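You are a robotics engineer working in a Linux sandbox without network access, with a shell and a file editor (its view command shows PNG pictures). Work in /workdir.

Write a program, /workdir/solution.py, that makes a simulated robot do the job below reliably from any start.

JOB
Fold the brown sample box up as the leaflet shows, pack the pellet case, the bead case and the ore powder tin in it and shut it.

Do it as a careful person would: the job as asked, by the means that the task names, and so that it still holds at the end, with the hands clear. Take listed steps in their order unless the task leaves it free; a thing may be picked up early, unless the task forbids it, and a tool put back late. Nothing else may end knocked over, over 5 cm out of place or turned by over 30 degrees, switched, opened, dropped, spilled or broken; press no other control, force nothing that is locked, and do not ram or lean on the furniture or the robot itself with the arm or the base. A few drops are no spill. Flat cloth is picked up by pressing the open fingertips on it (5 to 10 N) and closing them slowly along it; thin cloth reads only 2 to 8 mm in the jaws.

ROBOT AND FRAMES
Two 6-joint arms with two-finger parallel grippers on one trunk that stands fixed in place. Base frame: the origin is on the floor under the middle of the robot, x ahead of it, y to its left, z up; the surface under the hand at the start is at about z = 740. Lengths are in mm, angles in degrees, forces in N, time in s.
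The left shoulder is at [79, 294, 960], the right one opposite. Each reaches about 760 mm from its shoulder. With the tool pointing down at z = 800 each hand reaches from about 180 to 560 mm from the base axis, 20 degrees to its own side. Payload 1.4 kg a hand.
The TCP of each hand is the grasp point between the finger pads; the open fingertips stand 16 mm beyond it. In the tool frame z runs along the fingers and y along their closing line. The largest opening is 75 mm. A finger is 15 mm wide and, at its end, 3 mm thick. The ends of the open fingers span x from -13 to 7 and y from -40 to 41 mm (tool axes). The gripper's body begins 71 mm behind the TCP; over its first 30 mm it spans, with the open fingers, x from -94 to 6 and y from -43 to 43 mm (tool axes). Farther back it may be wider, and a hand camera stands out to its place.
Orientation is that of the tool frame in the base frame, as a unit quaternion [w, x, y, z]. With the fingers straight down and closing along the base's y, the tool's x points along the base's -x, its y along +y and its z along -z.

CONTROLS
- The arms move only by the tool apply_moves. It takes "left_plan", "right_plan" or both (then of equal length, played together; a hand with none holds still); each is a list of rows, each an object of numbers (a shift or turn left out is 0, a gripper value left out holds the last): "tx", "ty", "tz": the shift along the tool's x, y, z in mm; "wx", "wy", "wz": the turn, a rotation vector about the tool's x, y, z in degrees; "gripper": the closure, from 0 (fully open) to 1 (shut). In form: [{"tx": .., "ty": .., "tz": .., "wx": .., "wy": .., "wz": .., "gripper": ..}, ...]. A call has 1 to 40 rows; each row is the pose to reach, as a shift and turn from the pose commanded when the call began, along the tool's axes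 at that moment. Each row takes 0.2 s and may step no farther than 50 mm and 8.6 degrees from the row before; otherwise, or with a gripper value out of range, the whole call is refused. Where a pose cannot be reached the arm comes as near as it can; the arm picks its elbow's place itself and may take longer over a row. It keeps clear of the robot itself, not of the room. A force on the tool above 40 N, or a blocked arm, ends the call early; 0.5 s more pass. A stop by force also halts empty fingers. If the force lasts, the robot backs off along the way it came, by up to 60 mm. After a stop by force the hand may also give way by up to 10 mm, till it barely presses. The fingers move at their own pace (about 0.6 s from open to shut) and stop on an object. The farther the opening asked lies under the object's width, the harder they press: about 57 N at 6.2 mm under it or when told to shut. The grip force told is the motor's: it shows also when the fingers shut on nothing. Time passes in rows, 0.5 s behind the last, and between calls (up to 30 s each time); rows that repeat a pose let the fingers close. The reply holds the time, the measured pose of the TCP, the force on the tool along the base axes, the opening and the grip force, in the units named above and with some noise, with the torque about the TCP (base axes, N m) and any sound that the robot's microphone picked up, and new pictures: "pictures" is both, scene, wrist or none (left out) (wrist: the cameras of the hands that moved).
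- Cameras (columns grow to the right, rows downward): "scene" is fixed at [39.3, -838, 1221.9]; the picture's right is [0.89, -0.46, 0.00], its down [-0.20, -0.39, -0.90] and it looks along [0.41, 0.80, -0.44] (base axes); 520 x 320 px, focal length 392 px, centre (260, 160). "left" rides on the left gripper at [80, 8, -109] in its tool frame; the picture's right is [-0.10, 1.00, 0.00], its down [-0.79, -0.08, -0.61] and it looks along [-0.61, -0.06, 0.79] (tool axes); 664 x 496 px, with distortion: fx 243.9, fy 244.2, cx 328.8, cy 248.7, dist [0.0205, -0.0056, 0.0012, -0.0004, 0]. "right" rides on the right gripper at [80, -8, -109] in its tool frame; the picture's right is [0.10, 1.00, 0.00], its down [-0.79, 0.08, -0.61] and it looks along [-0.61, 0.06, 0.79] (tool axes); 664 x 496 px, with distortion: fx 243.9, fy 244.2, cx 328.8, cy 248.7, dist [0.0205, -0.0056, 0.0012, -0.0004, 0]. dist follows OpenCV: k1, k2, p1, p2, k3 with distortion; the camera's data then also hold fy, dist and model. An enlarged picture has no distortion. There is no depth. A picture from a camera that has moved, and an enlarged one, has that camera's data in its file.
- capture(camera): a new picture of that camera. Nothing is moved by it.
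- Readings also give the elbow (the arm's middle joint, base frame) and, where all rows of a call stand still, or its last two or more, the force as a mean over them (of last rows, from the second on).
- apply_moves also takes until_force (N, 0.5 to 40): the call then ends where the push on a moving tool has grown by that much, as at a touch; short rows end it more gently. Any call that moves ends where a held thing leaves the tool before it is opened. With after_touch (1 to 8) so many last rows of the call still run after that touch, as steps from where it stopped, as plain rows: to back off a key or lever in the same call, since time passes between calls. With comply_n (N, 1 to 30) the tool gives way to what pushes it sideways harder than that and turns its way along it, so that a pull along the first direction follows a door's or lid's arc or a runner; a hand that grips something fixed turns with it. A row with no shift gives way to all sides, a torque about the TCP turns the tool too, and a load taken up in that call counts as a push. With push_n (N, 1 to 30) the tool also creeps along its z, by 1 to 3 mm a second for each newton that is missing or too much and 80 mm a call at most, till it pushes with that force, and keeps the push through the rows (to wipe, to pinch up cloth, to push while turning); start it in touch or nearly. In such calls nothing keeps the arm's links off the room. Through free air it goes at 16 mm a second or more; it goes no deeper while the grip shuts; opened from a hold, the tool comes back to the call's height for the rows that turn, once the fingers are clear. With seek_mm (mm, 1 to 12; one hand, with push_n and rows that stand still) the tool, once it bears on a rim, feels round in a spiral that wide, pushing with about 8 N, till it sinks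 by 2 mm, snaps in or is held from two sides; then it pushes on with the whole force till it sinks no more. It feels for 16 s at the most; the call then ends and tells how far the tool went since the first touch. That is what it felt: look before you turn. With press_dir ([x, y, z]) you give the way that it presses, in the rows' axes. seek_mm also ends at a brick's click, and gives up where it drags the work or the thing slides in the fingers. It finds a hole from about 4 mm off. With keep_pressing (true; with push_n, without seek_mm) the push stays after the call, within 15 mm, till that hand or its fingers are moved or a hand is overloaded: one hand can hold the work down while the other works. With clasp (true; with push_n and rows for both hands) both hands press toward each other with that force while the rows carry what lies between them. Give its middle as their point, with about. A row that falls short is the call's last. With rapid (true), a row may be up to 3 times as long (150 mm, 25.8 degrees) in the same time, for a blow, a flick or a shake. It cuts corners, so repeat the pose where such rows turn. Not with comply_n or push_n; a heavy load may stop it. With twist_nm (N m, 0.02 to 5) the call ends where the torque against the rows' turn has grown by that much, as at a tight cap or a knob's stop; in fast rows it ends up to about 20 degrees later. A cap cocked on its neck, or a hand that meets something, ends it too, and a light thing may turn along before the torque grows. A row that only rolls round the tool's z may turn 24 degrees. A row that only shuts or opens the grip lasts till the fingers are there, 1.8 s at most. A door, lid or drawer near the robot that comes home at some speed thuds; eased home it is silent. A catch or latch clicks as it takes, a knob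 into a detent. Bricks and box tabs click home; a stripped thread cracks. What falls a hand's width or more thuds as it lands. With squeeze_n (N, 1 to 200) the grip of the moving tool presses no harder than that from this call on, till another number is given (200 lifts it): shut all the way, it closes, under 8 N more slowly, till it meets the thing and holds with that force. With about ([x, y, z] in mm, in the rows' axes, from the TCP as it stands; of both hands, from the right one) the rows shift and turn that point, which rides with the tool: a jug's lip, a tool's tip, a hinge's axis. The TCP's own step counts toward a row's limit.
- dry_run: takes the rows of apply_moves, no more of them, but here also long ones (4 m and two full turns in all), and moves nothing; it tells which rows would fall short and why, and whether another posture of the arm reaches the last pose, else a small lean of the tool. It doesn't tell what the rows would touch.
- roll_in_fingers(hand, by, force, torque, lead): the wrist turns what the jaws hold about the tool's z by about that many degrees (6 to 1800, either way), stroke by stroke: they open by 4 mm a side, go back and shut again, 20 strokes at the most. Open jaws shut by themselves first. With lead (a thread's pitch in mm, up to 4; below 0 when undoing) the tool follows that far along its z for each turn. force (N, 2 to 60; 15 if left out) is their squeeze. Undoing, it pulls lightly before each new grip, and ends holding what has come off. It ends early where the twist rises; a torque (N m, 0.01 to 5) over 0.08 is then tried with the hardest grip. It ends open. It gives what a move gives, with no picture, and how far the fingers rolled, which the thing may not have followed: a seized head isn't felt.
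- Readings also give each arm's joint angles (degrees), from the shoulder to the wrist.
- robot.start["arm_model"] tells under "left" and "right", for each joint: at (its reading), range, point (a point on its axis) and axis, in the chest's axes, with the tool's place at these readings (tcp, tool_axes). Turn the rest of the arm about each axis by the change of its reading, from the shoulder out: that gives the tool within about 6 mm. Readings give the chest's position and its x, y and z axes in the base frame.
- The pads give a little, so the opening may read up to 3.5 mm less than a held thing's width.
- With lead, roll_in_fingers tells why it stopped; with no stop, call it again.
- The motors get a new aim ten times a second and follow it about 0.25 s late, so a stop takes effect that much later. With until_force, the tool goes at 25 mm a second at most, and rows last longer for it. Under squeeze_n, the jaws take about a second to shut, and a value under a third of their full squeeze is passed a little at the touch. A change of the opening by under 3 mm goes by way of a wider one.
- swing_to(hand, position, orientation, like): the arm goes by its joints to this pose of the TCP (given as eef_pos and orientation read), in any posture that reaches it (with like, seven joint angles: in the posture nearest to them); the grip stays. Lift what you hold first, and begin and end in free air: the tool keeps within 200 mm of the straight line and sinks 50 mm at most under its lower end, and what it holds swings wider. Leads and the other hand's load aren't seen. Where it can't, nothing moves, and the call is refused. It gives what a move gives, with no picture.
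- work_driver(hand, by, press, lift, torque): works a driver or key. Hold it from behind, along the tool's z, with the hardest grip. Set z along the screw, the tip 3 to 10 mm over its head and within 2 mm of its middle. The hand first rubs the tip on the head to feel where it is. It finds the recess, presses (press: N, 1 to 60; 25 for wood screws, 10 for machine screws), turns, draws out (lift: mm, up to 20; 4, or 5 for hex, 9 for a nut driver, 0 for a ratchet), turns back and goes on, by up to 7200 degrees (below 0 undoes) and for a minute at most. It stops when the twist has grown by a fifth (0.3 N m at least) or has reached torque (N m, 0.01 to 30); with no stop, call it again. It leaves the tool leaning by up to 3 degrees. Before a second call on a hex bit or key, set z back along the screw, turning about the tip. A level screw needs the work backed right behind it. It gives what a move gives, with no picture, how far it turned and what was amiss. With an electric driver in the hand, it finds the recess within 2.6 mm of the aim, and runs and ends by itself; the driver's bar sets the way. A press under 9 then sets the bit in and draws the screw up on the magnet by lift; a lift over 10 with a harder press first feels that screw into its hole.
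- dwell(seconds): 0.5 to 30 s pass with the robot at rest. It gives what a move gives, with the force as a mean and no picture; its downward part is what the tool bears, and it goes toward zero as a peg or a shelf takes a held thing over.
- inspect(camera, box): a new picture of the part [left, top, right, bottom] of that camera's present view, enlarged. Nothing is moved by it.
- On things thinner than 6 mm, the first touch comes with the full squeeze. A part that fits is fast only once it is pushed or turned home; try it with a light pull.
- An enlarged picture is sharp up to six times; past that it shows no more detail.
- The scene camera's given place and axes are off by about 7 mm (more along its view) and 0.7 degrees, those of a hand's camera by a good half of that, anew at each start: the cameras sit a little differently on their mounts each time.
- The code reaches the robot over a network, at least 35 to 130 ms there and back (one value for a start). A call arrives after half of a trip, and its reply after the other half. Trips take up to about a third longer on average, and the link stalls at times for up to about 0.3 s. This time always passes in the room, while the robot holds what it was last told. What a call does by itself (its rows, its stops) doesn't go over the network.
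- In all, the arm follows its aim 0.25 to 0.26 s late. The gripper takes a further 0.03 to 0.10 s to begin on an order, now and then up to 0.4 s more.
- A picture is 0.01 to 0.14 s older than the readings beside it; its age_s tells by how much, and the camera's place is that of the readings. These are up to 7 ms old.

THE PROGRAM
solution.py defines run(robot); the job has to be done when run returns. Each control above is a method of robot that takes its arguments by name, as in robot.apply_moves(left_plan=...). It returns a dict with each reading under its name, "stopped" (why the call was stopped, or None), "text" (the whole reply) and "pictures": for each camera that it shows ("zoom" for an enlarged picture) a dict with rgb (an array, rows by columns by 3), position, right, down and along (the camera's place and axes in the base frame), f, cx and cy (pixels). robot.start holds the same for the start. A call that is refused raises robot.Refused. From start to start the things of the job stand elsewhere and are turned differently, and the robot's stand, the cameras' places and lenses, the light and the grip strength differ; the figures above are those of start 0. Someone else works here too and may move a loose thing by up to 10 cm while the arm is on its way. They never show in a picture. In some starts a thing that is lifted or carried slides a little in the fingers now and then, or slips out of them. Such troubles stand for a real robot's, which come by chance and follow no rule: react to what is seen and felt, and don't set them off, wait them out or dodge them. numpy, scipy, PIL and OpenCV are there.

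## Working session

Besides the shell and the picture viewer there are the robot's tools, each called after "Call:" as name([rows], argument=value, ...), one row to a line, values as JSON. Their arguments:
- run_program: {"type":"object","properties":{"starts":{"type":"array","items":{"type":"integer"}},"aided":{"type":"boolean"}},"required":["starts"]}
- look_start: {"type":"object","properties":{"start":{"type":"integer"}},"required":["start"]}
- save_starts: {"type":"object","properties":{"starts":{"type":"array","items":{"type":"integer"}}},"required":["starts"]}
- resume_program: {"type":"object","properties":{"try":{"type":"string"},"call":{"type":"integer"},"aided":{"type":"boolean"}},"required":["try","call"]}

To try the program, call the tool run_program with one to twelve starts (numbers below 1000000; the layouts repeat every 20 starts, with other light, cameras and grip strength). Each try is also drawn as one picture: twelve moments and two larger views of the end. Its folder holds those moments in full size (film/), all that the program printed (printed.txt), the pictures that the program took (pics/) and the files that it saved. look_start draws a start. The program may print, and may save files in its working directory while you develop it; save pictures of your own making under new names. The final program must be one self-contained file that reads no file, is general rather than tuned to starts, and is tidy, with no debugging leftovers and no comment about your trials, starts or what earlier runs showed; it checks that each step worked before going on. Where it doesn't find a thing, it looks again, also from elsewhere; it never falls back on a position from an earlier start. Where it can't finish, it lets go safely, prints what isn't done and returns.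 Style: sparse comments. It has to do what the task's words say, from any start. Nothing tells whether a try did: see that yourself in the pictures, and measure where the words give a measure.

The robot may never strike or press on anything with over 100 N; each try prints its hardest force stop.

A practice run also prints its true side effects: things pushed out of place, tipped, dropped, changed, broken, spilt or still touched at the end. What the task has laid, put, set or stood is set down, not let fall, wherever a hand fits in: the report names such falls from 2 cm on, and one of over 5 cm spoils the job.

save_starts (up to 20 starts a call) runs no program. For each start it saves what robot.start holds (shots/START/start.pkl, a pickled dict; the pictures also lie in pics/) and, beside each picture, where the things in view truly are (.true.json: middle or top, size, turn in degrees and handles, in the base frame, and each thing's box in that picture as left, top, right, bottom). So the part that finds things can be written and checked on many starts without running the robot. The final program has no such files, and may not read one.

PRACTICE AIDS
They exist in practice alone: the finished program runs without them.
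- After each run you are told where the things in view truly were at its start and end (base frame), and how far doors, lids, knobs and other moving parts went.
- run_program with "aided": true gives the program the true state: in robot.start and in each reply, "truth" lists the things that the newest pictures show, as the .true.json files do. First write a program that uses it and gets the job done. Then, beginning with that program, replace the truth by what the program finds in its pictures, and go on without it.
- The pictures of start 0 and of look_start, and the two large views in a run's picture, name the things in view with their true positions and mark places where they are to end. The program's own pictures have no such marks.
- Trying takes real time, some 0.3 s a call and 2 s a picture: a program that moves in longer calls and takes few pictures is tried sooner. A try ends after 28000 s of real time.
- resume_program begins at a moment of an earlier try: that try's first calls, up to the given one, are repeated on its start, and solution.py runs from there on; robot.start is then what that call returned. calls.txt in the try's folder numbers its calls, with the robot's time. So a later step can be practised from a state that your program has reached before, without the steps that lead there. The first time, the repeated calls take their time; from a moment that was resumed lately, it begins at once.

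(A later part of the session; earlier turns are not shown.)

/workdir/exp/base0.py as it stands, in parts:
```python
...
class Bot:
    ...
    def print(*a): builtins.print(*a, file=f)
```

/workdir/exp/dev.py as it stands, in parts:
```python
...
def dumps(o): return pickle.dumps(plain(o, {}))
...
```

```bash
cd /workdir; cat src/a_geom.py src/b_view.py src/c_arm.py
```

```text
import numpy as np
import cv2
from scipy.spatial.transform import Rotation
from scipy.optimize import least_squares
from scipy import ndimage

HANDS = ("left", "right")
X, Y, Z = np.eye(3)


def vec(*values):
    return np.array(values, float)


def unit(v):
    v = np.asarray(v, float)
    return v / np.linalg.norm(v)


def turn(vector):
    return cv2.Rodrigues(np.asarray(vector, float))[0]


def about(axis, degrees):
    return turn(unit(axis) * np.radians(degrees))


def turn_of(R):
    return Rotation.from_matrix(R).as_rotvec()


def pose(R=np.eye(3), p=(0, 0, 0)):
    T = np.eye(4)
    T[:3, :3], T[:3, 3] = R, p
    return T


def inverse(T):
    return pose(T[:3, :3].T, -T[:3, :3].T @ T[:3, 3])


def apply(T, points):
    return np.asarray(points, float) @ T[:3, :3].T + T[:3, 3]


def hinge(point, axis, degrees):
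    R = about(axis, degrees)
    return pose(R, np.asarray(point, float) - R @ point)


def blend(A, B, s):
    R = A[:3, :3] @ turn(s * turn_of(A[:3, :3].T @ B[:3, :3]))
    return pose(R, A[:3, 3] + s * (B[:3, 3] - A[:3, 3]))


def apart(A, B):
    return np.linalg.norm(A[:3, 3] - B[:3, 3]), np.degrees(np.linalg.norm(turn_of(A[:3, :3].T @ B[:3, :3])))


def read_pose(reply, hand):
    w, x, y, z = reply[hand + "_orientation"]
    return pose(Rotation.from_quat([x, y, z, w]).as_matrix(), reply[hand + "_eef_pos"])


def read_joints(reply, hand):
    return np.delete(np.array(reply[hand + "_joint angles"], float), 2)


class Chain:
    """Kinematics of one arm; joint angles in degrees."""

    def __init__(self, start, hand):
        model = start["arm_model"][hand]
        chest = np.array(start["chest position"], float)
        self.at, self.limits, self.points, self.axes = (
            np.delete(np.array(model[key], float), 2, axis=0) for key in ("at", "range", "point", "axis"))
        self.points += chest
        self.axes /= np.linalg.norm(self.axes, axis=1)[:, None]
        self.tool = pose(Rotation.from_matrix(np.array(model["tool_axes"]).T).as_matrix(), model["tcp"] + chest)

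    def forward(self, q):
        R, p = np.eye(3), np.zeros(3)
        points, axes = np.empty((6, 3)), np.empty((6, 3))
        for i, angle in enumerate(np.radians(q - self.at)):
            points[i], axes[i] = R @ self.points[i] + p, R @ self.axes[i]
            R = R @ turn(self.axes[i] * angle)
            p = points[i] - R @ self.points[i]
        return pose(R, p) @ self.tool, points, axes

    def jacobian(self, q):
        T, points, axes = self.forward(q)
        return T, np.vstack([np.cross(axes, T[:3, 3] - points).T, axes.T])

    def solve(self, goal, q):
        q, weight = np.array(q, float), vec(1, 1, 1, 200, 200, 200)
        for _ in range(40):
            T, J = self.jacobian(q)
            miss = weight * np.r_[goal[:3, 3] - T[:3, 3], turn_of(goal[:3, :3] @ T[:3, :3].T)]
            if np.linalg.norm(miss) < 0.02:
                break
            J = J * weight[:, None]
            step = np.degrees(np.linalg.solve(J.T @ J + 25 * np.eye(6), J.T @ miss))
            q = np.clip(q + step * min(1, 25 / np.abs(step).max()), *self.limits.T)
        return q, np.linalg.norm(miss)


class View:
    """A picture with its lens and the place that the readings give for its camera."""

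    def __init__(self, picture):
        self.rgb = np.asarray(picture["rgb"], np.uint8)
        self.f = vec(picture["f"], picture.get("fy", picture["f"]))
        self.centre = vec(picture["cx"], picture["cy"]) - 0.5
        self.dist = np.array(picture.get("dist", np.zeros(5)), float)
        axes = np.column_stack([picture[key] for key in ("right", "down", "along")])
        self.pose = pose(Rotation.from_matrix(axes).as_matrix(), picture["position"])

    def pixels(self, points):
        """Pixels of points given in the camera's frame."""
        xy = np.clip(points[..., :2] / np.maximum(points[..., 2:], 1.0), -2, 2)
        x, y = xy[..., 0], xy[..., 1]
        k1, k2, p1, p2 = self.dist[:4]
        r2 = np.minimum(x * x + y * y, 3.5)
        gain = 1 + k1 * r2 + k2 * r2 * r2
        bent = np.stack([x * gain + 2 * p1 * x * y + p2 * (r2 + 2 * x * x),
                         y * gain + p1 * (r2 + 2 * y * y) + 2 * p2 * x * y], -1)
        return np.where(points[..., 2:] > 1.0, bent * self.f + self.centre, -1e3)

    def project(self, points, camera=None):
        return self.pixels(apply(inverse(self.pose if camera is None else camera), points))

    def rays(self, pixels):
        K = np.array([[self.f[0], 0, self.centre[0]], [0, self.f[1], self.centre[1]], [0, 0, 1]])
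        xy = cv2.undistortPoints(np.asarray(pixels, float).reshape(-1, 1, 2), K, self.dist).reshape(-1, 2)
        return np.column_stack([xy, np.ones(len(xy))])

    def on_level(self, pixels, height, camera=None):
        camera = self.pose if camera is None else camera
        rays = self.rays(pixels) @ camera[:3, :3].T
        return camera[:3, 3] + rays * (height - camera[2, 3]) / rays[:, 2:]

    def inside(self, pixels, margin=0):
        height, width = self.rgb.shape[:2]
        return ((pixels >= margin) & (pixels <= vec(width, height) - 1 - margin)).all(-1)


TABLE = 740.0
OPEN = 75.0
TIP = pose(p=(0, 0, 16))
MOUNT = {"left": pose(turn(np.radians((-28.45, -31.38, 91.78))), (80.0, 7.85, -109.3)),
         "right": pose(turn(np.radians((-30.57, -27.73, 81.11))), (80.2, -7.85, -109.7))}
STIFFNESS = np.radians(vec(80, 80, 80, 10, 10, 10))  # N m per degree
FRICTION = vec(0.28, 0.8, 0.6, 0.5, 0.5, 0.45)  # degrees by which a joint trails its command
ERROR_SPREAD = np.array([
    (1.0, 1.0, 1.0, 2.5, 2.5, 2.5),  # joint zeros
    (2.5, 2.5, 5.0, 0.3, 0.3, 0.3),  # camera mount
    (3.0, 3.0, 3.0, 0.8, 0.8, 0.01),  # arm base
    (0.01, 0.08, 0.2, 0.4, 0.4, 0.01),  # sag per N m
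    (0.1, 0.03, 0.03, 0.05, 0.1, 0.1),  # backlash
    (1.0, 1.0, 1.0, 1.0, 1.0, 0.5)])  # gain in percent
ERROR_MEAN = np.zeros((6, 6))
ERROR_MEAN[3] = (0, 0.08, 0.2, 0.4, 0.4, 0)
ERROR_MEAN[4] = (0.1, 0, 0, 0, 0.03, 0.05)

# Balls (x, y, z, radius) that cover one finger and the rest of the hand, in the tool frame.
FINGER_BALLS = np.array([(3, 0, 13, 3), (-3, 0, 13, 3), (2, 1, 4, 4), (-10, 1, 4, 4), (2, 2, -6, 4), (-19, 1, -6, 4),
                         (0, 4, -18, 6), (-15, 4, -18, 5), (-29, 2, -18, 4), (-2, 8, -32, 8), (-22, 7, -32, 7),
                         (-42, 4, -32, 6), (-5, 13, -49, 11), (-30, 12, -50, 11), (-60, 8, -48, 9), (-88, 8, -56, 9)], float)
HAND_BALLS = np.array([(x, y, -72, 15) for x in (-9, -34, -58, -83) for y in (-27, 0, 27)]
                      + [(-44, 0, z, 31) for z in (-100, -130, -160)] + [(-85, 0, -98, 16)]
                      + [(x, 0, -122, 7) for x in (0, 20, 40, 60)] + [(88, 0, -120, 24)], float)


def nudge(x):
    return pose(turn(np.radians(x[3:6])), x[:3])


class Way:
    """A waypoint: the fingertips' pose, the opening, and the force that the fingertips are to exert."""

    def __init__(self, T, width=None, force=(0, 0, 0)):
        self.T, self.width, self.force = T, width, np.array(force, float)


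class OutOfReach(Exception):
    pass


class Arm:
    """One arm: where its fingertips truly are, and what to command so that they get somewhere."""

    def __init__(self, start, hand):
        self.hand = hand
        self.chain = Chain(start, hand)
        self.errors = ERROR_MEAN.copy()
        self.sent = self.wanted = self.chain.at.copy()
        self.heading = np.zeros(6)
        self.read(start)
        self.way = Way(self.tip(), self.width)

    def read(self, reply):
        self.q = read_joints(reply, self.hand)
        self.width = reply[self.hand + "_width"]
        self.grip_force = reply[self.hand + "_grasp_force"]

    def weight_torque(self, q):
        T, points, axes = self.chain.forward(q)
        centres = np.array([points[0], (points[1] + points[2]) / 2, (points[2] + points[3]) / 2,
                            (points[3] + points[4]) / 2, points[5], apply(T, (-44, 0, -90))])
        weights = 0.00981 * vec(0, 1.4, 1.0, 0.45, 0.35, 0.6)
        beyond = np.triu(np.ones((6, 6))) * weights
        levers = beyond @ centres - beyond.sum(1)[:, None] * points
        return axes[:, 1] * levers[:, 0] - axes[:, 0] * levers[:, 1]

    def bend(self, q, heading, errors):
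        middle = vec(20, 40, 80, 50, 90, 0)
        return errors[0] + errors[3] * self.weight_torque(q) - errors[4] * heading + errors[5] * (q - middle) / 100

    def stand(self, errors):
        shoulder = pose(p=self.chain.points[0])
        return shoulder @ nudge(errors[2]) @ inverse(shoulder)

    def tool(self, q, heading, errors):
        return self.stand(errors) @ self.chain.forward(q + self.bend(q, heading, errors))[0]

    def tip(self):
        return self.tool(self.q, self.heading, self.errors) @ TIP

    def mount(self, errors=None):
        return MOUNT[self.hand] @ nudge((self.errors if errors is None else errors)[1])

    def camera(self):
        return self.tool(self.q, self.heading, self.errors) @ self.mount()

    def joints_for(self, T, near):
        goal = inverse(self.stand(self.errors)) @ T @ inverse(TIP)
        links, miss = self.chain.solve(goal, near + self.errors[0])
        q = links - self.bend(links - self.errors[0], np.zeros(6), self.errors)
        return q, miss + np.abs(q - np.clip(q, *self.chain.limits.T)).sum()

    def balls(self, q, width):
        """Centres and radii of balls that cover the hand and forearm."""
        T, points, axes = self.chain.forward(q)
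        finger = FINGER_BALLS + (0, width / 2, 0, 0)
        hand = np.vstack([finger, finger * (1, -1, 1, 1), HAND_BALLS])
        roll = apply(T, (-44, 0, -166))
        forearm = points[3] + np.linspace(0, 1, 8)[:, None] * (points[2] - points[3])
        centres = np.vstack([apply(T, hand[:, :3]), roll + 1.4 * (points[4] - roll), forearm])
        return centres, np.r_[hand[:, 3], 35, np.full(8, 38)]

    def push(self):
        """The force that the fingertips exert, from how far the joints lag behind their command."""
        T, points, axes = self.chain.forward(self.q)
        levers = np.cross(axes, (T @ TIP)[:3, 3] - points) / 1000
        lag = self.sent - self.q
        return np.linalg.lstsq(levers / (STIFFNESS * FRICTION)[:, None], lag / FRICTION, rcond=None)[0]

    def command(self, q, force):
        """Joint command that brings the motors to q against friction and the force."""
        self.heading = np.clip(self.heading + (q - self.wanted) / 0.15, -1, 1)
        self.wanted = q
        T, points, axes = self.chain.forward(q)
        torque = np.cross(axes, (T @ TIP)[:3, 3] - points) @ force / 1000
        low, high = self.chain.limits.T
        return np.clip(q + FRICTION * self.heading + torque / STIFFNESS, low + 0.5, high - 0.5)


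class Body:
    """Both arms, moved by the true poses of their fingertips."""

    def __init__(self, robot):
        self.robot = robot
        self.arms = {hand: Arm(robot.start, hand) for hand in HANDS}
        self.heard = ""

    def take(self, reply):
        for arm in self.arms.values():
            arm.read(reply)
        self.heard += reply["text"]
        return reply

    def play(self, rows, **options):
        """rows: for each hand a list of (joint angles, waypoint)."""
        count = max(map(len, rows.values()))
        rows = {hand: some + some[-1:] * (count - len(some)) for hand, some in rows.items()}
        for first in range(0, count, 40):
            plans = {}
            for hand, some in rows.items():
                arm = self.arms[hand]
                origin = inverse(arm.chain.forward(arm.sent)[0])
                plans[hand + "_plan"] = []
                for q, way in some[first:first + 40]:
                    arm.sent, arm.way = arm.command(q, way.force), way
                    step = origin @ arm.chain.forward(arm.sent)[0]
                    values = *step[:3, 3], *np.degrees(turn_of(step[:3, :3])), np.clip(1 - way.width / OPEN, 0, 1)
                    plans[hand + "_plan"].append(dict(zip(("tx", "ty", "tz", "wx", "wy", "wz", "gripper"), map(float, values))))
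            reply = self.take(self.robot.apply_moves(**plans, **options))
            if reply["stopped"] or "as far as" in reply["text"]:
                raise OutOfReach("an arm was held up")
        return reply

    def move(self, speed=60, hold=0, **options):
        """Straight moves through the waypoints given as left= and right=, in step with each other."""
        paths = {hand: options.pop(hand) for hand in HANDS if hand in options}
        paths = {hand: path if isinstance(path, list) else [path] for hand, path in paths.items()}
        rows = {hand: [(self.arms[hand].wanted, self.arms[hand].way)] for hand in paths}
        for k in range(max(map(len, paths.values()))):
            legs = {hand: (rows[hand][-1][1], path[min(k, len(path) - 1)]) for hand, path in paths.items()}
            count = 1
            for a, b in legs.values():
                shift, angle = apart(a.T, b.T)
                count = max(count, shift / (0.2 * speed), angle / min(5, 0.1 * speed), np.linalg.norm(a.force - b.force) / 3)
            count = int(np.ceil(count))
            for hand, (a, b) in legs.items():
                width = a.width if b.width is None else b.width
                for s in np.arange(1, count + 1) / count:
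                    way = Way(blend(a.T, b.T, s), a.width + s * (width - a.width), a.force + s * (b.force - a.force))
                    q, miss = self.arms[hand].joints_for(way.T, rows[hand][-1][0])
                    if miss > 3:
                        raise OutOfReach(f"the {hand} hand cannot reach {way.T[:3, 3].round()} {q}")
                    rows[hand].append((q, way))
        return self.play({hand: some[1:] + some[-1:] * hold for hand, some in rows.items()}, **options)

    def swing(self, **goals):
        """Moves through free air, joint by joint, easing in and out."""
        rows = {}
        for hand, way in goals.items():
            arm = self.arms[hand]
            q, miss = min((arm.joints_for(way.T, np.r_[arm.wanted[:5], roll]) for roll in (-80, 0, 80)), key=lambda r: r[1])
            if miss > 3:
                raise OutOfReach(f"the {hand} hand cannot reach {way.T[:3, 3].round()} {q}")
            way = Way(way.T, arm.way.width if way.width is None else way.width)
            poses = [arm.chain.forward(arm.wanted + s * (q - arm.wanted))[0] for s in np.linspace(0, 1, 9)]
            shift, angle = 8 * np.max([apart(a, b) for a, b in zip(poses, poses[1:])], axis=0)
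            count = int(max(shift / 21, angle / 4)) + 3
            eased = (1 - np.cos(np.pi * np.arange(1, count + 1) / count)) / 2
            rows[hand] = [(arm.wanted + s * (q - arm.wanted), way) for s in eased]
        return self.play(rows)

    def look(self, camera):
        view = View(self.robot.capture(camera=camera)["pictures"][camera])
        if camera in HANDS:
            view.pose = self.arms[camera].camera()
        return view
```

```bash
cd /workdir; cat src/d_calib.py src/e_job.py exp/dev.py exp/e7.py exp/e3.py; cat tools/mk.sh tools/out.sh tools/pre.py
```

```text
CARD = 2.9
# Half of the flat blank's outline in the box frame (origin under the floor's middle, y toward the front wall).
HALF_OUTLINE = np.array([
    (0, 199.2), (28, 199.2), (31, 202.1), (63, 202.1), (66, 199.2), (78.1, 199.2), (80.9, 148.6), (81, 143), (87, 143),
    (87.5, 145.2), (124.5, 145.2), (134.6, 125.2), (134.6, 85.5), (136.5, 85.5), (136.5, -85.5), (134.6, -85.5),
    (134.6, -125.2), (124.5, -145.2), (87.5, -145.2), (86, -149), (97.8, -156), (109.4, -170), (118.1, -185),
    (124, -197.5), (124, -284.8), (80, -302.3), (80, -309), (74.5, -309), (62.8, -353.5), (0, -353.5)])
OUTLINE = np.vstack([HALF_OUTLINE, HALF_OUTLINE[-2:0:-1] * (-1, 1)])
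# One finger's outline as its hand camera sees it, in the tool frame with the jaws shut.
FINGER_OUTLINE = np.array([(6.81, 22.82, -51), (6.37, 6.99, -12.17), (6.08, 2.35, 15.19), (5.26, -0.04, 15.61),
                           (-6.79, -0.44, 14.52), (-46.21, 1.57, -31)])


def along_edges(corners, spacing, margin=3.0):
    """Points along a closed polygon, with the direction of their edges."""
    points, directions = [], []
    for a, b in zip(corners, np.roll(corners, -1, axis=0)):
        length = np.linalg.norm(b - a)
        if length > 2 * margin + 2:
            for s in np.linspace(margin, length - margin, max(2, int(length / spacing))):
                points.append(a + s * unit(b - a))
                directions.append(unit(b - a))
    return np.array(points), np.array(directions)


def across(view, camera, points, directions, reach):
    """Colour profiles across projected edges: pixels, normals, offsets along the normals, colours."""
    pixels = view.project(points, camera)
    tangents = view.project(points + directions, camera) - pixels
    tangents /= np.linalg.norm(tangents, axis=1, keepdims=True) + 1e-9
    normals = np.column_stack([-tangents[:, 1], tangents[:, 0]])
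    offsets = np.arange(-reach - 4, reach + 4.01, 0.25)
    image, colours = view.rgb.astype(np.float32), 0
    for side in (-1, 0, 1):
        at = (pixels[:, None] + normals[:, None] * offsets[:, None] + side * tangents[:, None]).astype(np.float32)
        colours = colours + cv2.remap(image, at[..., 0], at[..., 1], cv2.INTER_LINEAR, borderMode=cv2.BORDER_REPLICATE) / 3
    return pixels, normals, offsets, colours


def is_card(rgb):
    r, g, b = np.moveaxis(np.asarray(rgb, float) + 3, -1, 0)
    return (r > 45) & (r > 1.08 * g) & (r < 1.7 * g) & (g > 1.12 * b) & (r > 1.4 * b) & (r / g < 1.15 * g / b)


def measure_mount(arm, view):
    """The hand camera's offset on its mount, from the open fingers' outline, with the root of its information."""
    points, directions = [], []
    for side in (-1, 1):
        corners = (FINGER_OUTLINE + (0, arm.width / 2, 0)) * (1, side, 1)
        for a, b, shares in zip(corners, corners[1:], (np.linspace(0.15, 0.92, 14), np.linspace(0.1, 0.9, 10), [0.5] * 3,
                                                       (0.3, 0.5, 0.7), np.linspace(0.1, 0.9, 10))):
            points += [a + s * (b - a) for s in shares]
            directions += [side * unit(b - a)] * len(shares)
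    points, directions, x = np.array(points), np.array(directions), np.zeros(6)
    every = np.arange(len(points))
    for reach in (12, 6, 3, 2):
        pixels, normals, offsets, colours = across(view, MOUNT[arm.hand] @ nudge(x), points, directions, reach)
        slope = ndimage.gaussian_filter1d(colours.mean(2), 3, axis=1, order=1)
        best = slope[:, 16:-16].argmax(1) + 16
        found, good = pixels + normals * offsets[best, None], slope[every, best] > 1.0

        def misfit(x):
            gaps = ((view.project(points, MOUNT[arm.hand] @ nudge(x)) - found) * normals).sum(1)
            return np.r_[gaps[good] / 0.3, x / ERROR_SPREAD[1]]
        x = least_squares(misfit, x, loss="soft_l1").x
    return x


def search_blank(views):
    """The flat blank's rough place, by matching its shape to the brown in the pictures."""
    cell = 6.0
    xs, ys = np.arange(-200, 1000, cell), np.arange(-1000, 600, cell)
    grid = np.stack(np.meshgrid(xs, ys, [TABLE], indexing="ij"), -1)[:, :, 0]
    evidence = np.zeros(grid.shape[:2], np.float32)
    for view in views:
        pixels = view.project(grid).astype(np.float32)
        colours = cv2.remap(cv2.GaussianBlur(view.rgb, (0, 0), 1), pixels[..., 0], pixels[..., 1], cv2.INTER_LINEAR)
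        evidence += np.where(is_card(colours), 1, -1.0 * (colours.max(2) > 60))
    best = (-np.inf, None)
    for yaw in range(-60, 61, 3):
        shape = np.zeros((141, 141), np.uint8)
        cv2.fillPoly(shape, [np.round((OUTLINE @ about(Z, yaw)[:2, :2].T)[:, ::-1] / cell + 70).astype(np.int32)], 1)
        kernel = 2 * shape.astype(np.float32) - cv2.dilate(shape, np.ones((11, 11), np.uint8))
        score = cv2.filter2D(evidence, -1, kernel, borderType=cv2.BORDER_CONSTANT) / shape.sum()
        i, j = np.unravel_index(score.argmax(), score.shape)
        if score[i, j] > best[0]:
            best = score[i, j], pose(about(Z, yaw), (xs[i], ys[j], TABLE))
    return best


def camera_over_blank(view, guess):
    """The camera's pose in the flat blank's frame, with its covariance, or None."""
    flat, directions = along_edges(OUTLINE, 4)
    directions = np.column_stack([directions, np.zeros(len(flat))])
    near = ((guess[:2, 3] - flat) * np.cross(Z, directions)[:, :2]).sum(1) > 0
    points = np.column_stack([flat, np.where(near, CARD / 2, CARD)])
    every, x = np.arange(len(points)), np.zeros(6)
    for reach in (30, 20, 12, 6, 3, 2):
        pixels, normals, offsets, colours = across(view, guess @ nudge(x), points, directions, reach)
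        slope = ndimage.gaussian_filter1d(colours[..., 0] - colours[..., 1], 4, axis=1, order=1)
        inner, outer = np.roll(colours, -14, axis=1), np.roll(colours, 14, axis=1)
        slope *= is_card(inner) & (outer[..., 1] > 1.1 * outer[..., 0] + 2)
        best = slope[:, 16:-16].argmax(1) + 16
        found, good = pixels + normals * offsets[best, None], (slope[every, best] > 1.0) & view.inside(pixels, 6)
        if good.sum() < 50:
            return None

        def misfit(x):
            gaps = ((view.project(points, guess @ nudge(x)) - found) * normals).sum(1)
            return np.r_[(gaps / np.where(near, 1.0, 0.35))[good], x / vec(20, 20, 20, 5, 5, 5) * max(1, reach / 2)]
        fit = least_squares(misfit, x, loss="soft_l1")
        x = fit.x
    if np.median(np.abs(fit.fun)) > 1:
        return None
    return guess @ nudge(x), 4 * np.linalg.inv(fit.jac.T @ fit.jac)


def on_table(x):
    return pose(about(Z, x[2]), (x[0], x[1], TABLE))


def table_place(T):
    return vec(T[0, 3], T[1, 3], np.degrees(np.arctan2(T[1, 0], T[0, 0])))


class Calibration:
    """Fits both arms' errors and the blank's places to all pictures of the flat blank."""

    def __init__(self, arms):
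        self.arms, self.sights, self.mounts, self.places = arms, [], [], []

    def add(self, hand, view):
        arm = self.arms[hand]
        seen = camera_over_blank(view, inverse(on_table(self.places[-1])) @ arm.camera())
        if arm.width > 60:
            self.mounts.append((hand, measure_mount(arm, view)))
        if seen:
            spread = seen[1] + np.diag(vec(0.25, 0.25, 0.25, 0.06, 0.06, 0.06) ** 2)
            self.sights.append((hand, arm.q, arm.heading, len(self.places) - 1, seen[0], np.linalg.inv(np.linalg.cholesky(spread))))
        return bool(seen)

    def solve(self):
        tips = vec((0, -OPEN / 2, 16), (0, OPEN / 2, 16))
        mounts = {hand: np.median([x for h, x in self.mounts if h == hand], axis=0) for hand, _ in self.mounts}

        def unpack(x):
            return dict(zip(HANDS, ERROR_MEAN + x[:72].reshape(2, 6, 6) * ERROR_SPREAD)), x[72:].reshape(-1, 3)

        def misfit(x):
            errors, places = unpack(x)
            parts = [x[:72], (places - self.places).ravel() / 100]
            for hand, q, heading, place, seen, weight in self.sights:
                arm = self.arms[hand]
                gap = inverse(on_table(places[place]) @ seen) @ arm.tool(q, heading, errors[hand]) @ arm.mount(errors[hand])
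                parts.append(weight @ np.r_[gap[:3, 3], np.degrees(cv2.Rodrigues(gap[:3, :3])[0][:, 0])])
            for hand, seen in mounts.items():
                gap = apply(inverse(self.arms[hand].mount(errors[hand])), tips) - apply(inverse(MOUNT[hand] @ nudge(seen)), tips)
                parts.append((gap / (0.3, 0.3, 0.8)).ravel())
            return np.concatenate(parts)

        known = [(self.arms[hand].errors - ERROR_MEAN) / ERROR_SPREAD for hand in HANDS]
        fit = least_squares(misfit, np.r_[np.ravel(known), np.ravel(self.places)], method="lm", ftol=1e-3)
        errors, places = unpack(fit.x)
        self.places = list(places)
        for hand in HANDS:
            self.arms[hand].errors = errors[hand]
        self.fit = fit.fun
        return on_table(places[-1])


def aim(yaw=0.0, lean=0.0, toward=0.0):
    """Fingers down with the hand's body toward yaw, then leaning so that they point toward a heading."""
    return about(np.cross(-Z, about(Z, toward) @ X), lean) @ about(Z, yaw) @ np.diag([-1.0, 1.0, -1.0])


class Job:
    def __init__(self, robot):
        self.body = Body(robot)
        self.arms = self.body.arms
        self.calibration = Calibration(self.arms)
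        self.scene = View(robot.start["pictures"]["scene"])
        self.box = None

    def at(self, point, R, width=None, force=(0, 0, 0)):
        """A waypoint given in the box frame."""
        return Way(self.box @ pose(R, point), width, self.box[:3, :3] @ force)

    def find_blank(self):
        views = {name: View(picture) for name, picture in self.body.robot.start["pictures"].items()}
        score, self.box = search_blank(views.values())
        self.calibration.places.append(table_place(self.box))
        for hand in HANDS:
            log(score, self.calibration.add(hand, views[hand]))
        self.box = self.calibration.solve()

    def survey(self, stations):
        for goals in stations:
            self.body.swing(**goals)
            for hand in goals:
                log(self.calibration.add(hand, self.body.look(hand)))
        self.box = self.calibration.solve()

    def relocate_flat(self, hand):
        view = self.body.look(hand)
        seen = camera_over_blank(view, inverse(self.box) @ view.pose)
        T = view.pose @ inverse(seen[0])
        self.box = on_table(table_place(T))
        log('box', table_place(T), T[2])


import pickle, json, time, builtins, os, traceback
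np.set_printoptions(precision=1, suppress=True, linewidth=220)
def log(*a):
    with open('out.txt', 'a') as f: builtins.print(*a, file=f)
SHORT = {'right side':'Rs','left side':'Ls','right front ear':'Rfe','left front ear':'Lfe','right back ear':'Rbe','left back ear':'Lbe','front wall':'fw','wall top':'top','inner wall':'iw','back wall':'bw','lid':'lid','right lid wing':'Rw','left lid wing':'Lw','lid flap':'flap'}
def truth(r):
    t = r.get('truth') or []
    t = t['things'] if isinstance(t, dict) else t
    return {x['name'].replace('brown sample box ', '').replace('brown sample ', ''): x for x in t}
class Spy:
    def __init__(self, robot, n=0):
        self._r, self.n, self.start, self.Refused, self.truth, self.last = robot, n, robot.start, robot.Refused, truth(robot.start), robot.start
    def __getattr__(self, name):
        if name.startswith('_'): raise AttributeError(name)
        def call(**kw):
            r = getattr(self._r, name)(**kw)
            self.n += 1
            if 'time_s' in r:
                self.last = r
                other = [l for l in r['text'].split('\n') if not l.startswith(('left_', 'right_', 'chest', 'time_s')) and 'joints allow' not in l]
                if other or r['stopped']: log(f'   #{self.n} >>', r['stopped'], other)
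            if r.get('pictures'):
                self.fresh = truth(r); self.truth.update(self.fresh)
            return r
        return call
def mark(job, name):
    spy = job.body.robot; job.body.robot = None
    with open(f'state_{spy.n}.pkl', 'wb') as f: f.write(dumps(job))
    job.body.robot = spy
    log(f'== mark {name}: call {spy.n}, t={spy.last.get("time_s")}')
def plain(o, memo):
    if isinstance(o, dict): return {k: plain(v, memo) for k, v in o.items()}
    if isinstance(o, (list, tuple)): return type(o)(plain(v, memo) for v in o)
    if type(o).__name__ in globals() and hasattr(o, '__dict__'):
        if id(o) not in memo:
            memo[id(o)] = d = {'__c': type(o).__name__}
            d['d'] = plain(o.__dict__, memo)
        return memo[id(o)]
    return o
def rich(o, memo):
    if isinstance(o, dict) and '__c' in o:
        if id(o) not in memo:
            memo[id(o)] = x = object.__new__(globals()[o['__c']]); x.__dict__.update(rich(o['d'], memo))
        return memo[id(o)]
    if isinstance(o, dict): return {k: rich(v, memo) for k, v in o.items()}
    if isinstance(o, (list, tuple)): return type(o)(rich(v, memo) for v in o)
    return o
def dumps(o): return pickle.dumps(plain(o, {}))
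def loads(path): return rich(pickle.load(open(path, 'rb')), {})
def resume(robot, run, n):
    import glob
    job = loads(glob.glob(f'/workdir/runs/{run}*/state_{n}.pkl')[0])
    job.body.robot = Spy(robot, n)
    return job
def show(job, h, tag=''):
    a = job.body.arms[h]; Bi = inverse(job.box); T = Bi @ a.tip(); W = Bi @ a.way.T
    log(f'#{job.body.robot.n}', tag, h[0], 'tip', T[:3, 3], 'err', T[:3, 3] - W[:3, 3], 'ang', round(apart(T, W)[1], 1), 'push', Bi[:3, :3] @ a.push(), 'w', a.width)
def angles(job, cam='scene', tag='', half=150, at=(0, 0, 30)):
    spy = job.body.robot
    if cam == 'scene':
        c = job.scene.project(apply(job.box, at)); r = half * job.scene.f[0] / np.linalg.norm(job.box[:3, 3] - job.scene.pose[:3, 3])
        spy.inspect(camera='scene', box=[max(0, int(c[0] - r * 1.6)), max(0, int(c[1] - r)), min(520, int(c[0] + r * 1.6)), min(320, int(c[1] + r))])
    elif cam: spy.capture(camera=cam)
    t = spy.fresh; b = t.get('box', {})
    log(f'   #{spy.n}', tag, 't', spy.last.get('time_s'), 'box', b.get('centre'), b.get('yaw'), b.get('tilt'), ' '.join(f'{s}={t[k]["now"]:.0f}' for k, s in SHORT.items() if k in t and abs(t[k]['now']) > 0.5))
def run(robot):
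    j = resume(robot, '005', 15); b = j.body; at = j.at
    RL = aim(0, 25, -80); RR = aim(90, 18, 0); R0 = aim(10, 10, 20)
    b.swing(left=at((0, 50, 30), RL, 0), right=at((0, -200, 30), R0, 0))
    b.move(left=[at((0, 50, 3), RL), at((0, 50, 3), RL, force=(0, 0, -5)), at((25, 50, 3), RL, force=(2, 0, -5)), at((25, 50, 3), RL, force=(0, 0, -18))],
           right=[at((0, -200, 3), R0), at((0, -200, 3), R0, force=(0, 0, -5)), at((25, -200, 3), R0, force=(2, 0, -5)), at((25, -200, 3), R0), at((0, -200, 100), R0)], speed=30)
    j.box = j.box @ pose(p=(25, 0, 0)); j.relocate_flat('right')
    b.swing(right=at((-140, -120, 60), RR, 0))
    mark(j, 'dragged')
    b.move(right=[at((-143, -50, 12), RR), at((-143, -50, 5), RR)], speed=40); show(j, 'left'); show(j, 'right')
    b.move(right=at((-143, -50, 1), RR), speed=10); show(j, 'right')
    b.move(right=at((-139, -50, 1), RR, force=(2, 0, 0)), speed=5); show(j, 'right')
    b.move(right=at((-138, -50, 1), RR, force=(4, 0, 0)), speed=2); show(j, 'right')
    for a in (3, 6, 10, 20, 35, 50, 70, 90):
        c, s = np.cos(np.radians(a)), np.sin(np.radians(a))
        f = 4 if a < 30 else 2
        b.move(right=at((-86 - 52 * c, -50, 52 * s if a < 40 else 35), RR, force=(f, 0, 0)), speed=5 if a < 15 else 15); show(j, 'right', a)
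        if a in (10, 35, 90): angles(j, half=90, at=(-80, 0, 30))
    b.move(right=at((-140, -50, 50), RR)); angles(j, half=90, at=(-80, 0, 30))
    b.robot.dwell(seconds=20); angles(j, half=90, at=(-80, 0, 30))
    b.move(right=at((-110, -110, 90), RR), left=[at((0, 50, 3), RL), at((0, 70, 100), RL), at((0, 200, 100), RL)], speed=100)
    mark(j, 'near')
    # pinch on the far side
    R1 = aim(90, 0, 0)
    b.move(right=[at((0, -80, 80), R1), at((0, -80, 3), R1), at((0, -80, 3), R1, force=(0, 0, -5)), at((-60, -80, 3), R1, force=(-2, 0, -5)), at((-60, -80, 3), R1), at((-60, -80, 100), R1, 75)])
    j.box = j.box @ pose(p=(-60, 0, 0)); j.relocate_flat('right')
    def pinch(tilt, w, z=3, f=0, u=76):
        R = aim(90, tilt, 0)
        return at(vec(u, 0, z) + about(Y, -tilt) @ X * w / 2, R, w, (0, 0, -f))
    b.move(right=[pinch(-2, 68, 20), pinch(-2, 68, 8)]); show(j, 'right')
    b.move(right=[pinch(-2, 68), pinch(-2, 68, f=10)], speed=15); show(j, 'right')
    b.move(right=[pinch(-2, 60, f=10)], hold=2); show(j, 'right'); angles(j, half=90, at=(80, 0, 30))
    for a in (10, 20, 35):
        e = vec(84.4 - 76 + 52 * np.cos(np.radians(a)), 52 * np.sin(np.radians(a)) - 2.5)
        b.move(right=pinch(np.degrees(np.arctan2(e[1], e[0])), np.linalg.norm(e) - 3, f=10), speed=15); show(j, 'right'); angles(j, half=90, at=(80, 0, 30))
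    b.move(right=pinch(0, 8, f=10, u=79), speed=15); show(j, 'right'); angles(j, half=90, at=(80, 0, 30))
    b.move(right=pinch(0, 60, f=10, u=79), speed=30); show(j, 'right'); angles(j, half=90, at=(80, 0, 30))
    mark(j, 'far')
def run(robot):
    j = Job(Spy(robot)); t0 = time.process_time()
    j.find_blank(); log(table_place(j.box), time.process_time() - t0)
    at = j.at
    j.survey([dict(left=at((-20, 130, 110), aim(-50)), right=at((-20, -150, 120), aim(10))),
              dict(left=at((-20, 100, 70), aim(-110)), right=at((0, -220, 90), aim(80))),
              dict(left=at((0, 100, 90), aim(20)), right=at((0, -200, 60), aim(-70))),
              dict(left=at((0, 50, 40), aim(-60, 30, -60)), right=at((0, -170, 60), aim(30, 30, 30))),
              dict(left=at((20, 90, 50), aim(-50, 25, 10)), right=at((-20, -120, 70), aim(20, 25, 100)))])
    np.set_printoptions(precision=2)
    log(table_place(j.box), time.process_time() - t0, j.body.robot.truth['box'])
    for h in HANDS: log(j.arms[h].errors, j.arms[h].friction, j.arms[h].droop); log(np.array([t[0] * t[1] for t in j.arms[h].trails])); show(j, h)
    log(np.sqrt((j.calibration.fit[75:].reshape(-1, 6) ** 2).mean(1)))
    for h in HANDS: log(np.median([x for hh, x in j.calibration.mounts if hh == h], 0), np.std([x for hh, x in j.calibration.mounts if hh == h], 0))
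    mark(j, 'cal')
    np.set_printoptions(precision=1)
    b = j.body
    RL = aim(-60, 25, -70); RR = aim(90, 25, 0)
    b.swing(left=at((0, 50, 20), RL, 0), right=at((-146, -30, 20), RR, 0))
    b.move(left=[at((0, 50, 3), RL), at((0, 50, 3), RL, force=(0, 0, -18))], right=at((-146, -30, 5), RR), speed=30); show(j, 'left'); show(j, 'right')
    b.move(right=at((-146, -30, 0), RR, force=(0, 0, -1)), speed=15); show(j, 'right')
    b.move(right=at((-138, -30, 0), RR, force=(1, 0, -1)), speed=15); show(j, 'right')
    b.move(right=at((-138, -30, 0), RR, force=(4, 0, 0)), speed=15); show(j, 'right'); angles(j, half=90, at=(-80, 0, 30))
    for a in (10, 20, 35, 50, 70, 90):
        c, s = np.cos(np.radians(a)), np.sin(np.radians(a))
        f = 4 if a < 40 else 1
        b.move(right=at((-84.4 - 53.5 * c, -30, 53.5 * s if a < 40 else 35), RR, force=(f, 0, 0)), speed=15); show(j, 'right', a); angles(j, half=90, at=(-80, 0, 30))
    b.move(right=at((-150, -30, 40), RR)); angles(j, half=90, at=(-80, 0, 30))
    for k in (3, 10, 30):
        b.robot.dwell(seconds=k); angles(j, half=90, at=(-80, 0, 30))
#!/bin/bash
cd /workdir; cat src/*.py exp/dev.py exp/$1.py > solution.py; python3 -m py_compile solution.py; date +%T
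#!/bin/bash
cd /workdir; d=$(ls -d runs/* | sort | tail -1); echo $d $(date +%T); cat $d/out.txt; rm -f pics/m.png; n=$(ls $d/pics/*${1:-zoom}.png 2>/dev/null| wc -l); [ $n -gt 0 ] && python3 tools/mont.py pics/m.png ${2:-4} $(ls $d/pics/*${1:-zoom}.png | tail -${3:-16}); true
# kinematic pre-check: python3 tools/pre.py eN [leaflet foot x]
import sys
exec(open('/workdir/tools/lib.py').read())
exec(compile(open(f'/workdir/exp/{sys.argv[1]}.py').read(),sys.argv[1],'exec'))
FOOT=float(sys.argv[2]) if len(sys.argv)>2 else 560
log=show=angles=mark=lambda *a,**k:None
class Fake:
    Refused=ValueError; n=0
    def __init__(s,job): s.j=job; s.q={h:a.sent.copy() for h,a in job.arms.items()}; s.w={h:a.width for h,a in job.arms.items()}
    def apply_moves(s,**kw):
        A=s.j.arms; plans={h:kw[h+'_plan'] for h in HANDS if h+'_plan' in kw}; O={h:A[h].chain.forward(s.q[h])[0] for h in plans}; P=dict(O); g=[]
        for k in range(len(list(plans.values())[0])):
            for h,p in plans.items():
                r=p[k]; T=O[h]@nudge([r[x] for x in ('tx','ty','tz','wx','wy','wz')]); d=apart(T,P[h]); P[h]=T
                if d[0]>50 or d[1]>8.6: print('  STEP',h,d)
                s.q[h],m=A[h].chain.solve(T,s.q[h]); s.w[h]=75*(1-r['gripper'])
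            B=[A[h].balls(s.q[h],s.w[h]) for h in HANDS]
            g.append((gap_arms(*B),min(map(gap_platform,B)),min(gap_leaflet(b,FOOT) for b in B)))
        s.n+=1; g=np.min(g,0)
        ln=[f.lineno for f in traceback.extract_stack() if f.filename==sys.argv[1]]
        if (g<(15,22,10)).any(): print('line',ln,'arms/platform/leaflet',g)
        r=dict(stopped=None,text='')
        for h in HANDS: r.update({h+'_joint angles':np.insert(A[h].wanted,2,0),h+'_width':s.w[h],h+'_grasp_force':0})
        return r
    def dwell(s,**k): pass
def resume(robot,run,n):
    j=loads(glob.glob(f'/workdir/runs/{run}*/state_{n}.pkl')[0]); j.body.robot=Fake(j); return j
Job.relocate_flat=lambda *a:None
run(None); print('checked')
```

View /workdir/start0/pics/000_scene.png

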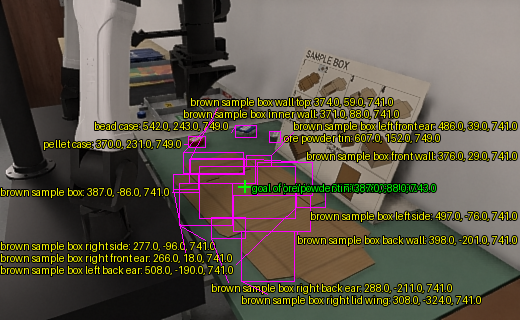

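View /workdir/start0/pics/000_right.png

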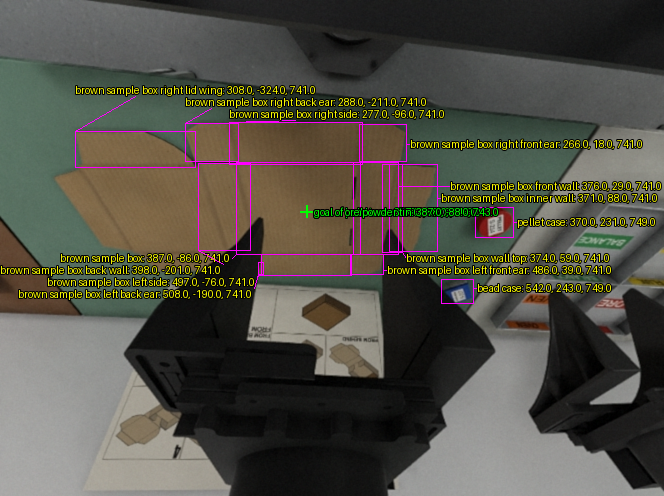

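```bash
cd /workdir; cat runs/012*/out.txt; ls pics runs/012*/pics; python3 -c "
import json
d=json.load(open([__import__('glob').glob('shots/0/pics/*scene.true.json')][0][0]))
print(json.dumps(d)[:6000])"
```

```text
box [405.  -88.3   5.1] [  0.   -0.    1.  740.7]
== mark dragged: call 19, t=45.4
#20  l tip [-2.4 54.9  0.9] err [-13.3   3.1  -2.1] ang 3.0 push [  0.8   0.3 -17.7] w 0.0
#20  r tip [-145.1  -51.5    4.4] err [-2.1 -1.5 -0.6] ang 0.2 push [ 1.  -0.5 -1.9] w 0.0
#21  r tip [-146.3  -53.1    1.8] err [-3.3 -3.1  0.8] ang 0.5 push [ 1.9 -0.6 -4. ] w 0.0
#22  r tip [-136.6  -48.9    2.1] err [2.4 1.1 1.1] ang 0.7 push [ 3.4 -0.6 -4.4] w 0.0
#23  r tip [-136.   -49.2    2.3] err [2.  0.8 1.3] ang 0.6 push [ 5.4 -0.6 -4.3] w 0.0
#24 3 r tip [-135.6  -48.9    4.2] err [2.3 1.1 1.5] ang 0.5 push [3.4 0.2 0.9] w 0.0
#25 6 r tip [-120.5  -39.2   13.8] err [17.2 10.8  8.4] ang 4.2 push [ 2.  -0.6 -1.3] w 0.0
#26 10 r tip [-117.1  -37.8   18.1] err [20.1 12.2  9. ] ang 5.0 push [ 1.  -0.7 -0.9] w 0.0
   #27  t 55.7 box [400.0, -86.0, 741.0] -175.0 0 Rs=1
#28 20 r tip [-112.2  -37.2   28.3] err [22.7 12.8 10.5] ang 5.4 push [ 0.4 -0.4 -0.6] w 0.0
#29 35 r tip [-115.9  -43.4   36. ] err [12.7  6.6  6.1] ang 3.3 push [-0.7 -0.1  0.4] w 0.0
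   #30  t 58.7 box [400.0, -86.0, 741.0] -175.0 0 Rs=1
#31 50 r tip [-107.8  -45.    40.6] err [11.6  5.   5.6] ang 3.1 push [-1.   0.   1.3] w 0.0
#32 70 r tip [-93.6 -46.3  39.3] err [10.2  3.7  4.3] ang 2.5 push [ 1.1 -0.5 -3.2] w 0.0
#33 90 r tip [-73.8 -44.8  40.2] err [12.2  5.2  5.2] ang 2.8 push [ 1.  -0.5 -3.1] w 0.0
   #34  t 63.8 box [400.0, -86.0, 741.0] -175.0 0 Rs=1
   #36  t 65.4 box [400.0, -86.0, 741.0] -175.0 0 Rs=1
   #38  t 86.0 box [400.0, -86.0, 741.0] -175.0 0 Rs=1
== mark near: call 39, t=90.3
box [369.  -91.6   4.1] [ -0.   -0.    1.  740.8]
#42  r tip [110.   -0.6   6.7] err [ 0.  -0.6 -0.1] ang 0.3 push [-0.5  0.1 -1.2] w 67.7
#43  r tip [107.6   0.1  -0.3] err [-2.4  0.1 -2.2] ang 0.4 push [ -0.2  -0.  -11.1] w 67.4
#44  r tip [105.2  -0.   -0.4] err [-0.8 -0.  -2.4] ang 0.7 push [ 0.1  0.6 -8.8] w 60.2
   #45  t 104.9 box [365.0, -90.0, 741.0] -176.0 0 Rs=1
#46  r tip [103.9   0.    4.8] err [-0.4  0.  -1.3] ang 0.6 push [-0.1  0.1 -7.5] w 57.6
   #47  t 106.7 box [365.0, -90.0, 741.0] -176.0 0 Rs=1 Ls=1
#48  r tip [102.1  -0.2   8.8] err [-1.1 -0.2 -1.5] ang 1.0 push [-0.2  0.2 -7. ] w 55.9
   #49  t 108.6 box [365.0, -89.0, 741.0] -176.0 0 Rs=1 Ls=1
#50  r tip [99.   0.1 15.1] err [-1.2  0.1 -0.8] ang 0.7 push [-1.2  0.1 -6.8] w 54.7
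   #51  t 111.0 box [366.0, -89.0, 741.0] -176.0 0 Rs=1 Ls=1
#52  r tip [87.   1.9  1.8] err [ 4.   1.9 -1.2] ang 0.9 push [ -0.7  -0.2 -10.4] w 7.2
   #53  t 116.0 box [371.0, -88.0, 741.0] -176.0 0 Rs=1 Ls=1
#54  r tip [103.7   3.4   0.8] err [-5.3  3.4 -2.2] ang 1.2 push [  0.1  -0.7 -10.4] w 60.5
   #55  t 117.6 box [362.0, -89.0, 741.0] -175.0 0 Rs=1
== mark far: call 55, t=117.6
pics:
all_scene.png
m.png
m2.png

runs/012_start0/pics:
020_right.json
020_right.png
024_right.json
024_right.png
035_zoom.json
035_zoom.png
039_zoom.json
039_zoom.png
044_zoom.json
044_zoom.png
046_zoom.json
046_zoom.png
049_zoom.json
049_zoom.png
053_right.json
053_right.png
058_zoom.json
058_zoom.png
060_zoom.json
060_zoom.png
062_zoom.json
062_zoom.png
065_zoom.json
065_zoom.png
067_zoom.json
067_zoom.png
070_zoom.json
070_zoom.png
{"time_s": 0.0, "things": [{"name": "brown sample box", "centre": [387.0, -86.0, 741.0], "size": [168.0, 178.0, 3.0], "yaw": -175.0, "tilt": 0, "foot_top_z": [740.0, 743.0], "box": [199, 166, 295, 218]}, {"name": "pellet case", "centre": [370.0, 231.0, 749.0], "size": [51.0, 51.0, 18.0], "yaw": 29.0, "tilt": 0, "foot_top_z": [740.0, 758.0], "box": [188, 136, 205, 147]}, {"name": "brown sample box inside", "top": [387.0, -88.0, 743.0], "size": [141.0, 141.0], "yaw": -175.0}, {"name": "bead case", "centre": [542.0, 243.0, 749.0], "size": [49.0, 49.0, 18.0], "yaw": -145.0, "tilt": 0, "foot_top_z": [740.0, 758.0], "box": [235, 125, 256, 137]}, {"name": "ore powder tin", "centre": [607.0, 152.0, 749.0], "size": [51.0, 51.0, 18.0], "yaw": -128.0, "tilt": 0, "foot_top_z": [740.0, 758.0], "box": [269, 131, 280, 142]}, {"name": "brown sample box inner wall", "centre": [371.0, 88.0, 741.0], "handles": [[369.0, 106.0, 741.0]], "moves": "turns", "axis": [1.0, 0.09, 0.0],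 "pivot": [373.0, 62.0, 741.0], "now": -0.0, "shut_open": [90.0, 0.0], "box": [183, 152, 243, 173]}, {"name": "brown sample box right side", "centre": [277.0, -96.0, 741.0], "moves": "turns", "axis": [-0.09, 1.0, 0.0], "pivot": [303.0, -94.0, 741.0], "now": -0.0, "shut_open": [90.0, 0.0], "box": [179, 183, 232, 225]}, {"name": "brown sample box right front ear", "centre": [266.0, 18.0, 741.0], "handles": [[268.0, 41.0, 741.0]], "moves": "turns", "axis": [1.0, 0.09, 0.0], "pivot": [268.0, -11.0, 741.0], "now": -0.0, "shut_open": [90.0, 0.0], "box": [173, 174, 198, 189]}, {"name": "brown sample box wall top", "centre": [374.0, 59.0, 741.0], "moves": "turns", "axis": [1.0, 0.09, 0.0], "pivot": [374.0, 56.0, 741.0], "now": -0.0, "shut_open": [90.0, 0.0], "box": [190, 158, 244, 174]}, {"name": "brown sample box front wall", "centre": [376.0, 29.0, 741.0], "moves": "turns", "axis": [1.0, 0.09, 0.0], "pivot": [379.0, 3.0, 741.0], "now": -0.0, "shut_open": [90.0, 0.0], "box": [189, 159, 255, 183]}, {"name": "brown sample box right back ear", "centre": [288.0, -211.0, 741.0], "handles": [[294.0, -233.0, 741.0]], "moves": "turns", "axis": [-1.0, -0.09, 0.0], "pivot": [284.0, -181.0, 741.0], "now": 0.0, "shut_open": [90.0, 0.0], "box": [211, 217, 245, 238]}, {"name": "brown sample box left front ear", "centre": [486.0, 39.0, 741.0], "handles": [[474.0, 60.0, 741.0]], "moves": "turns", "axis": [1.0, 0.09, 0.0], "pivot": [490.0, 10.0, 741.0], "now": -0.0, "shut_open": [90.0, 0.0], "box": [246, 155, 271, 166]}, {"name": "brown sample box back wall", "centre": [398.0, -201.0, 741.0], "moves": "turns", "axis": [-1.0, -0.09, 0.0], "pivot": [395.0, -175.0, 741.0], "now": -0.0, "shut_open": [90.0, 0.0], "box": [233, 195, 310, 231]}, {"name": "brown sample box left side", "centre": [497.0,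 -76.0, 741.0], "moves": "turns", "axis": [0.09, -1.0, 0.0], "pivot": [471.0, -78.0, 741.0], "now": -0.0, "shut_open": [90.0, 0.0], "box": [257, 162, 312, 195]}, {"name": "brown sample box right lid wing", "centre": [308.0, -324.0, 741.0], "handles": [[293.0, -338.0, 741.0]], "moves": "turns", "axis": [-0.09, 1.0, 0.0], "pivot": [329.0, -319.0, 741.0], "now": 0.0, "shut_open": [90.0, 0.0], "box": [241, 231, 294, 281]}, {"name": "brown sample box left back ear", "centre": [508.0, -190.0, 741.0], "handles": [[499.0, -214.0, 741.0]], "moves": "turns", "axis": [-1.0, -0.09, 0.0], "pivot": [506.0, -161.0, 741.0], "now": 0.0, "shut_open": [90.0, 0.0], "box": [296, 189, 325, 207]}]}
```

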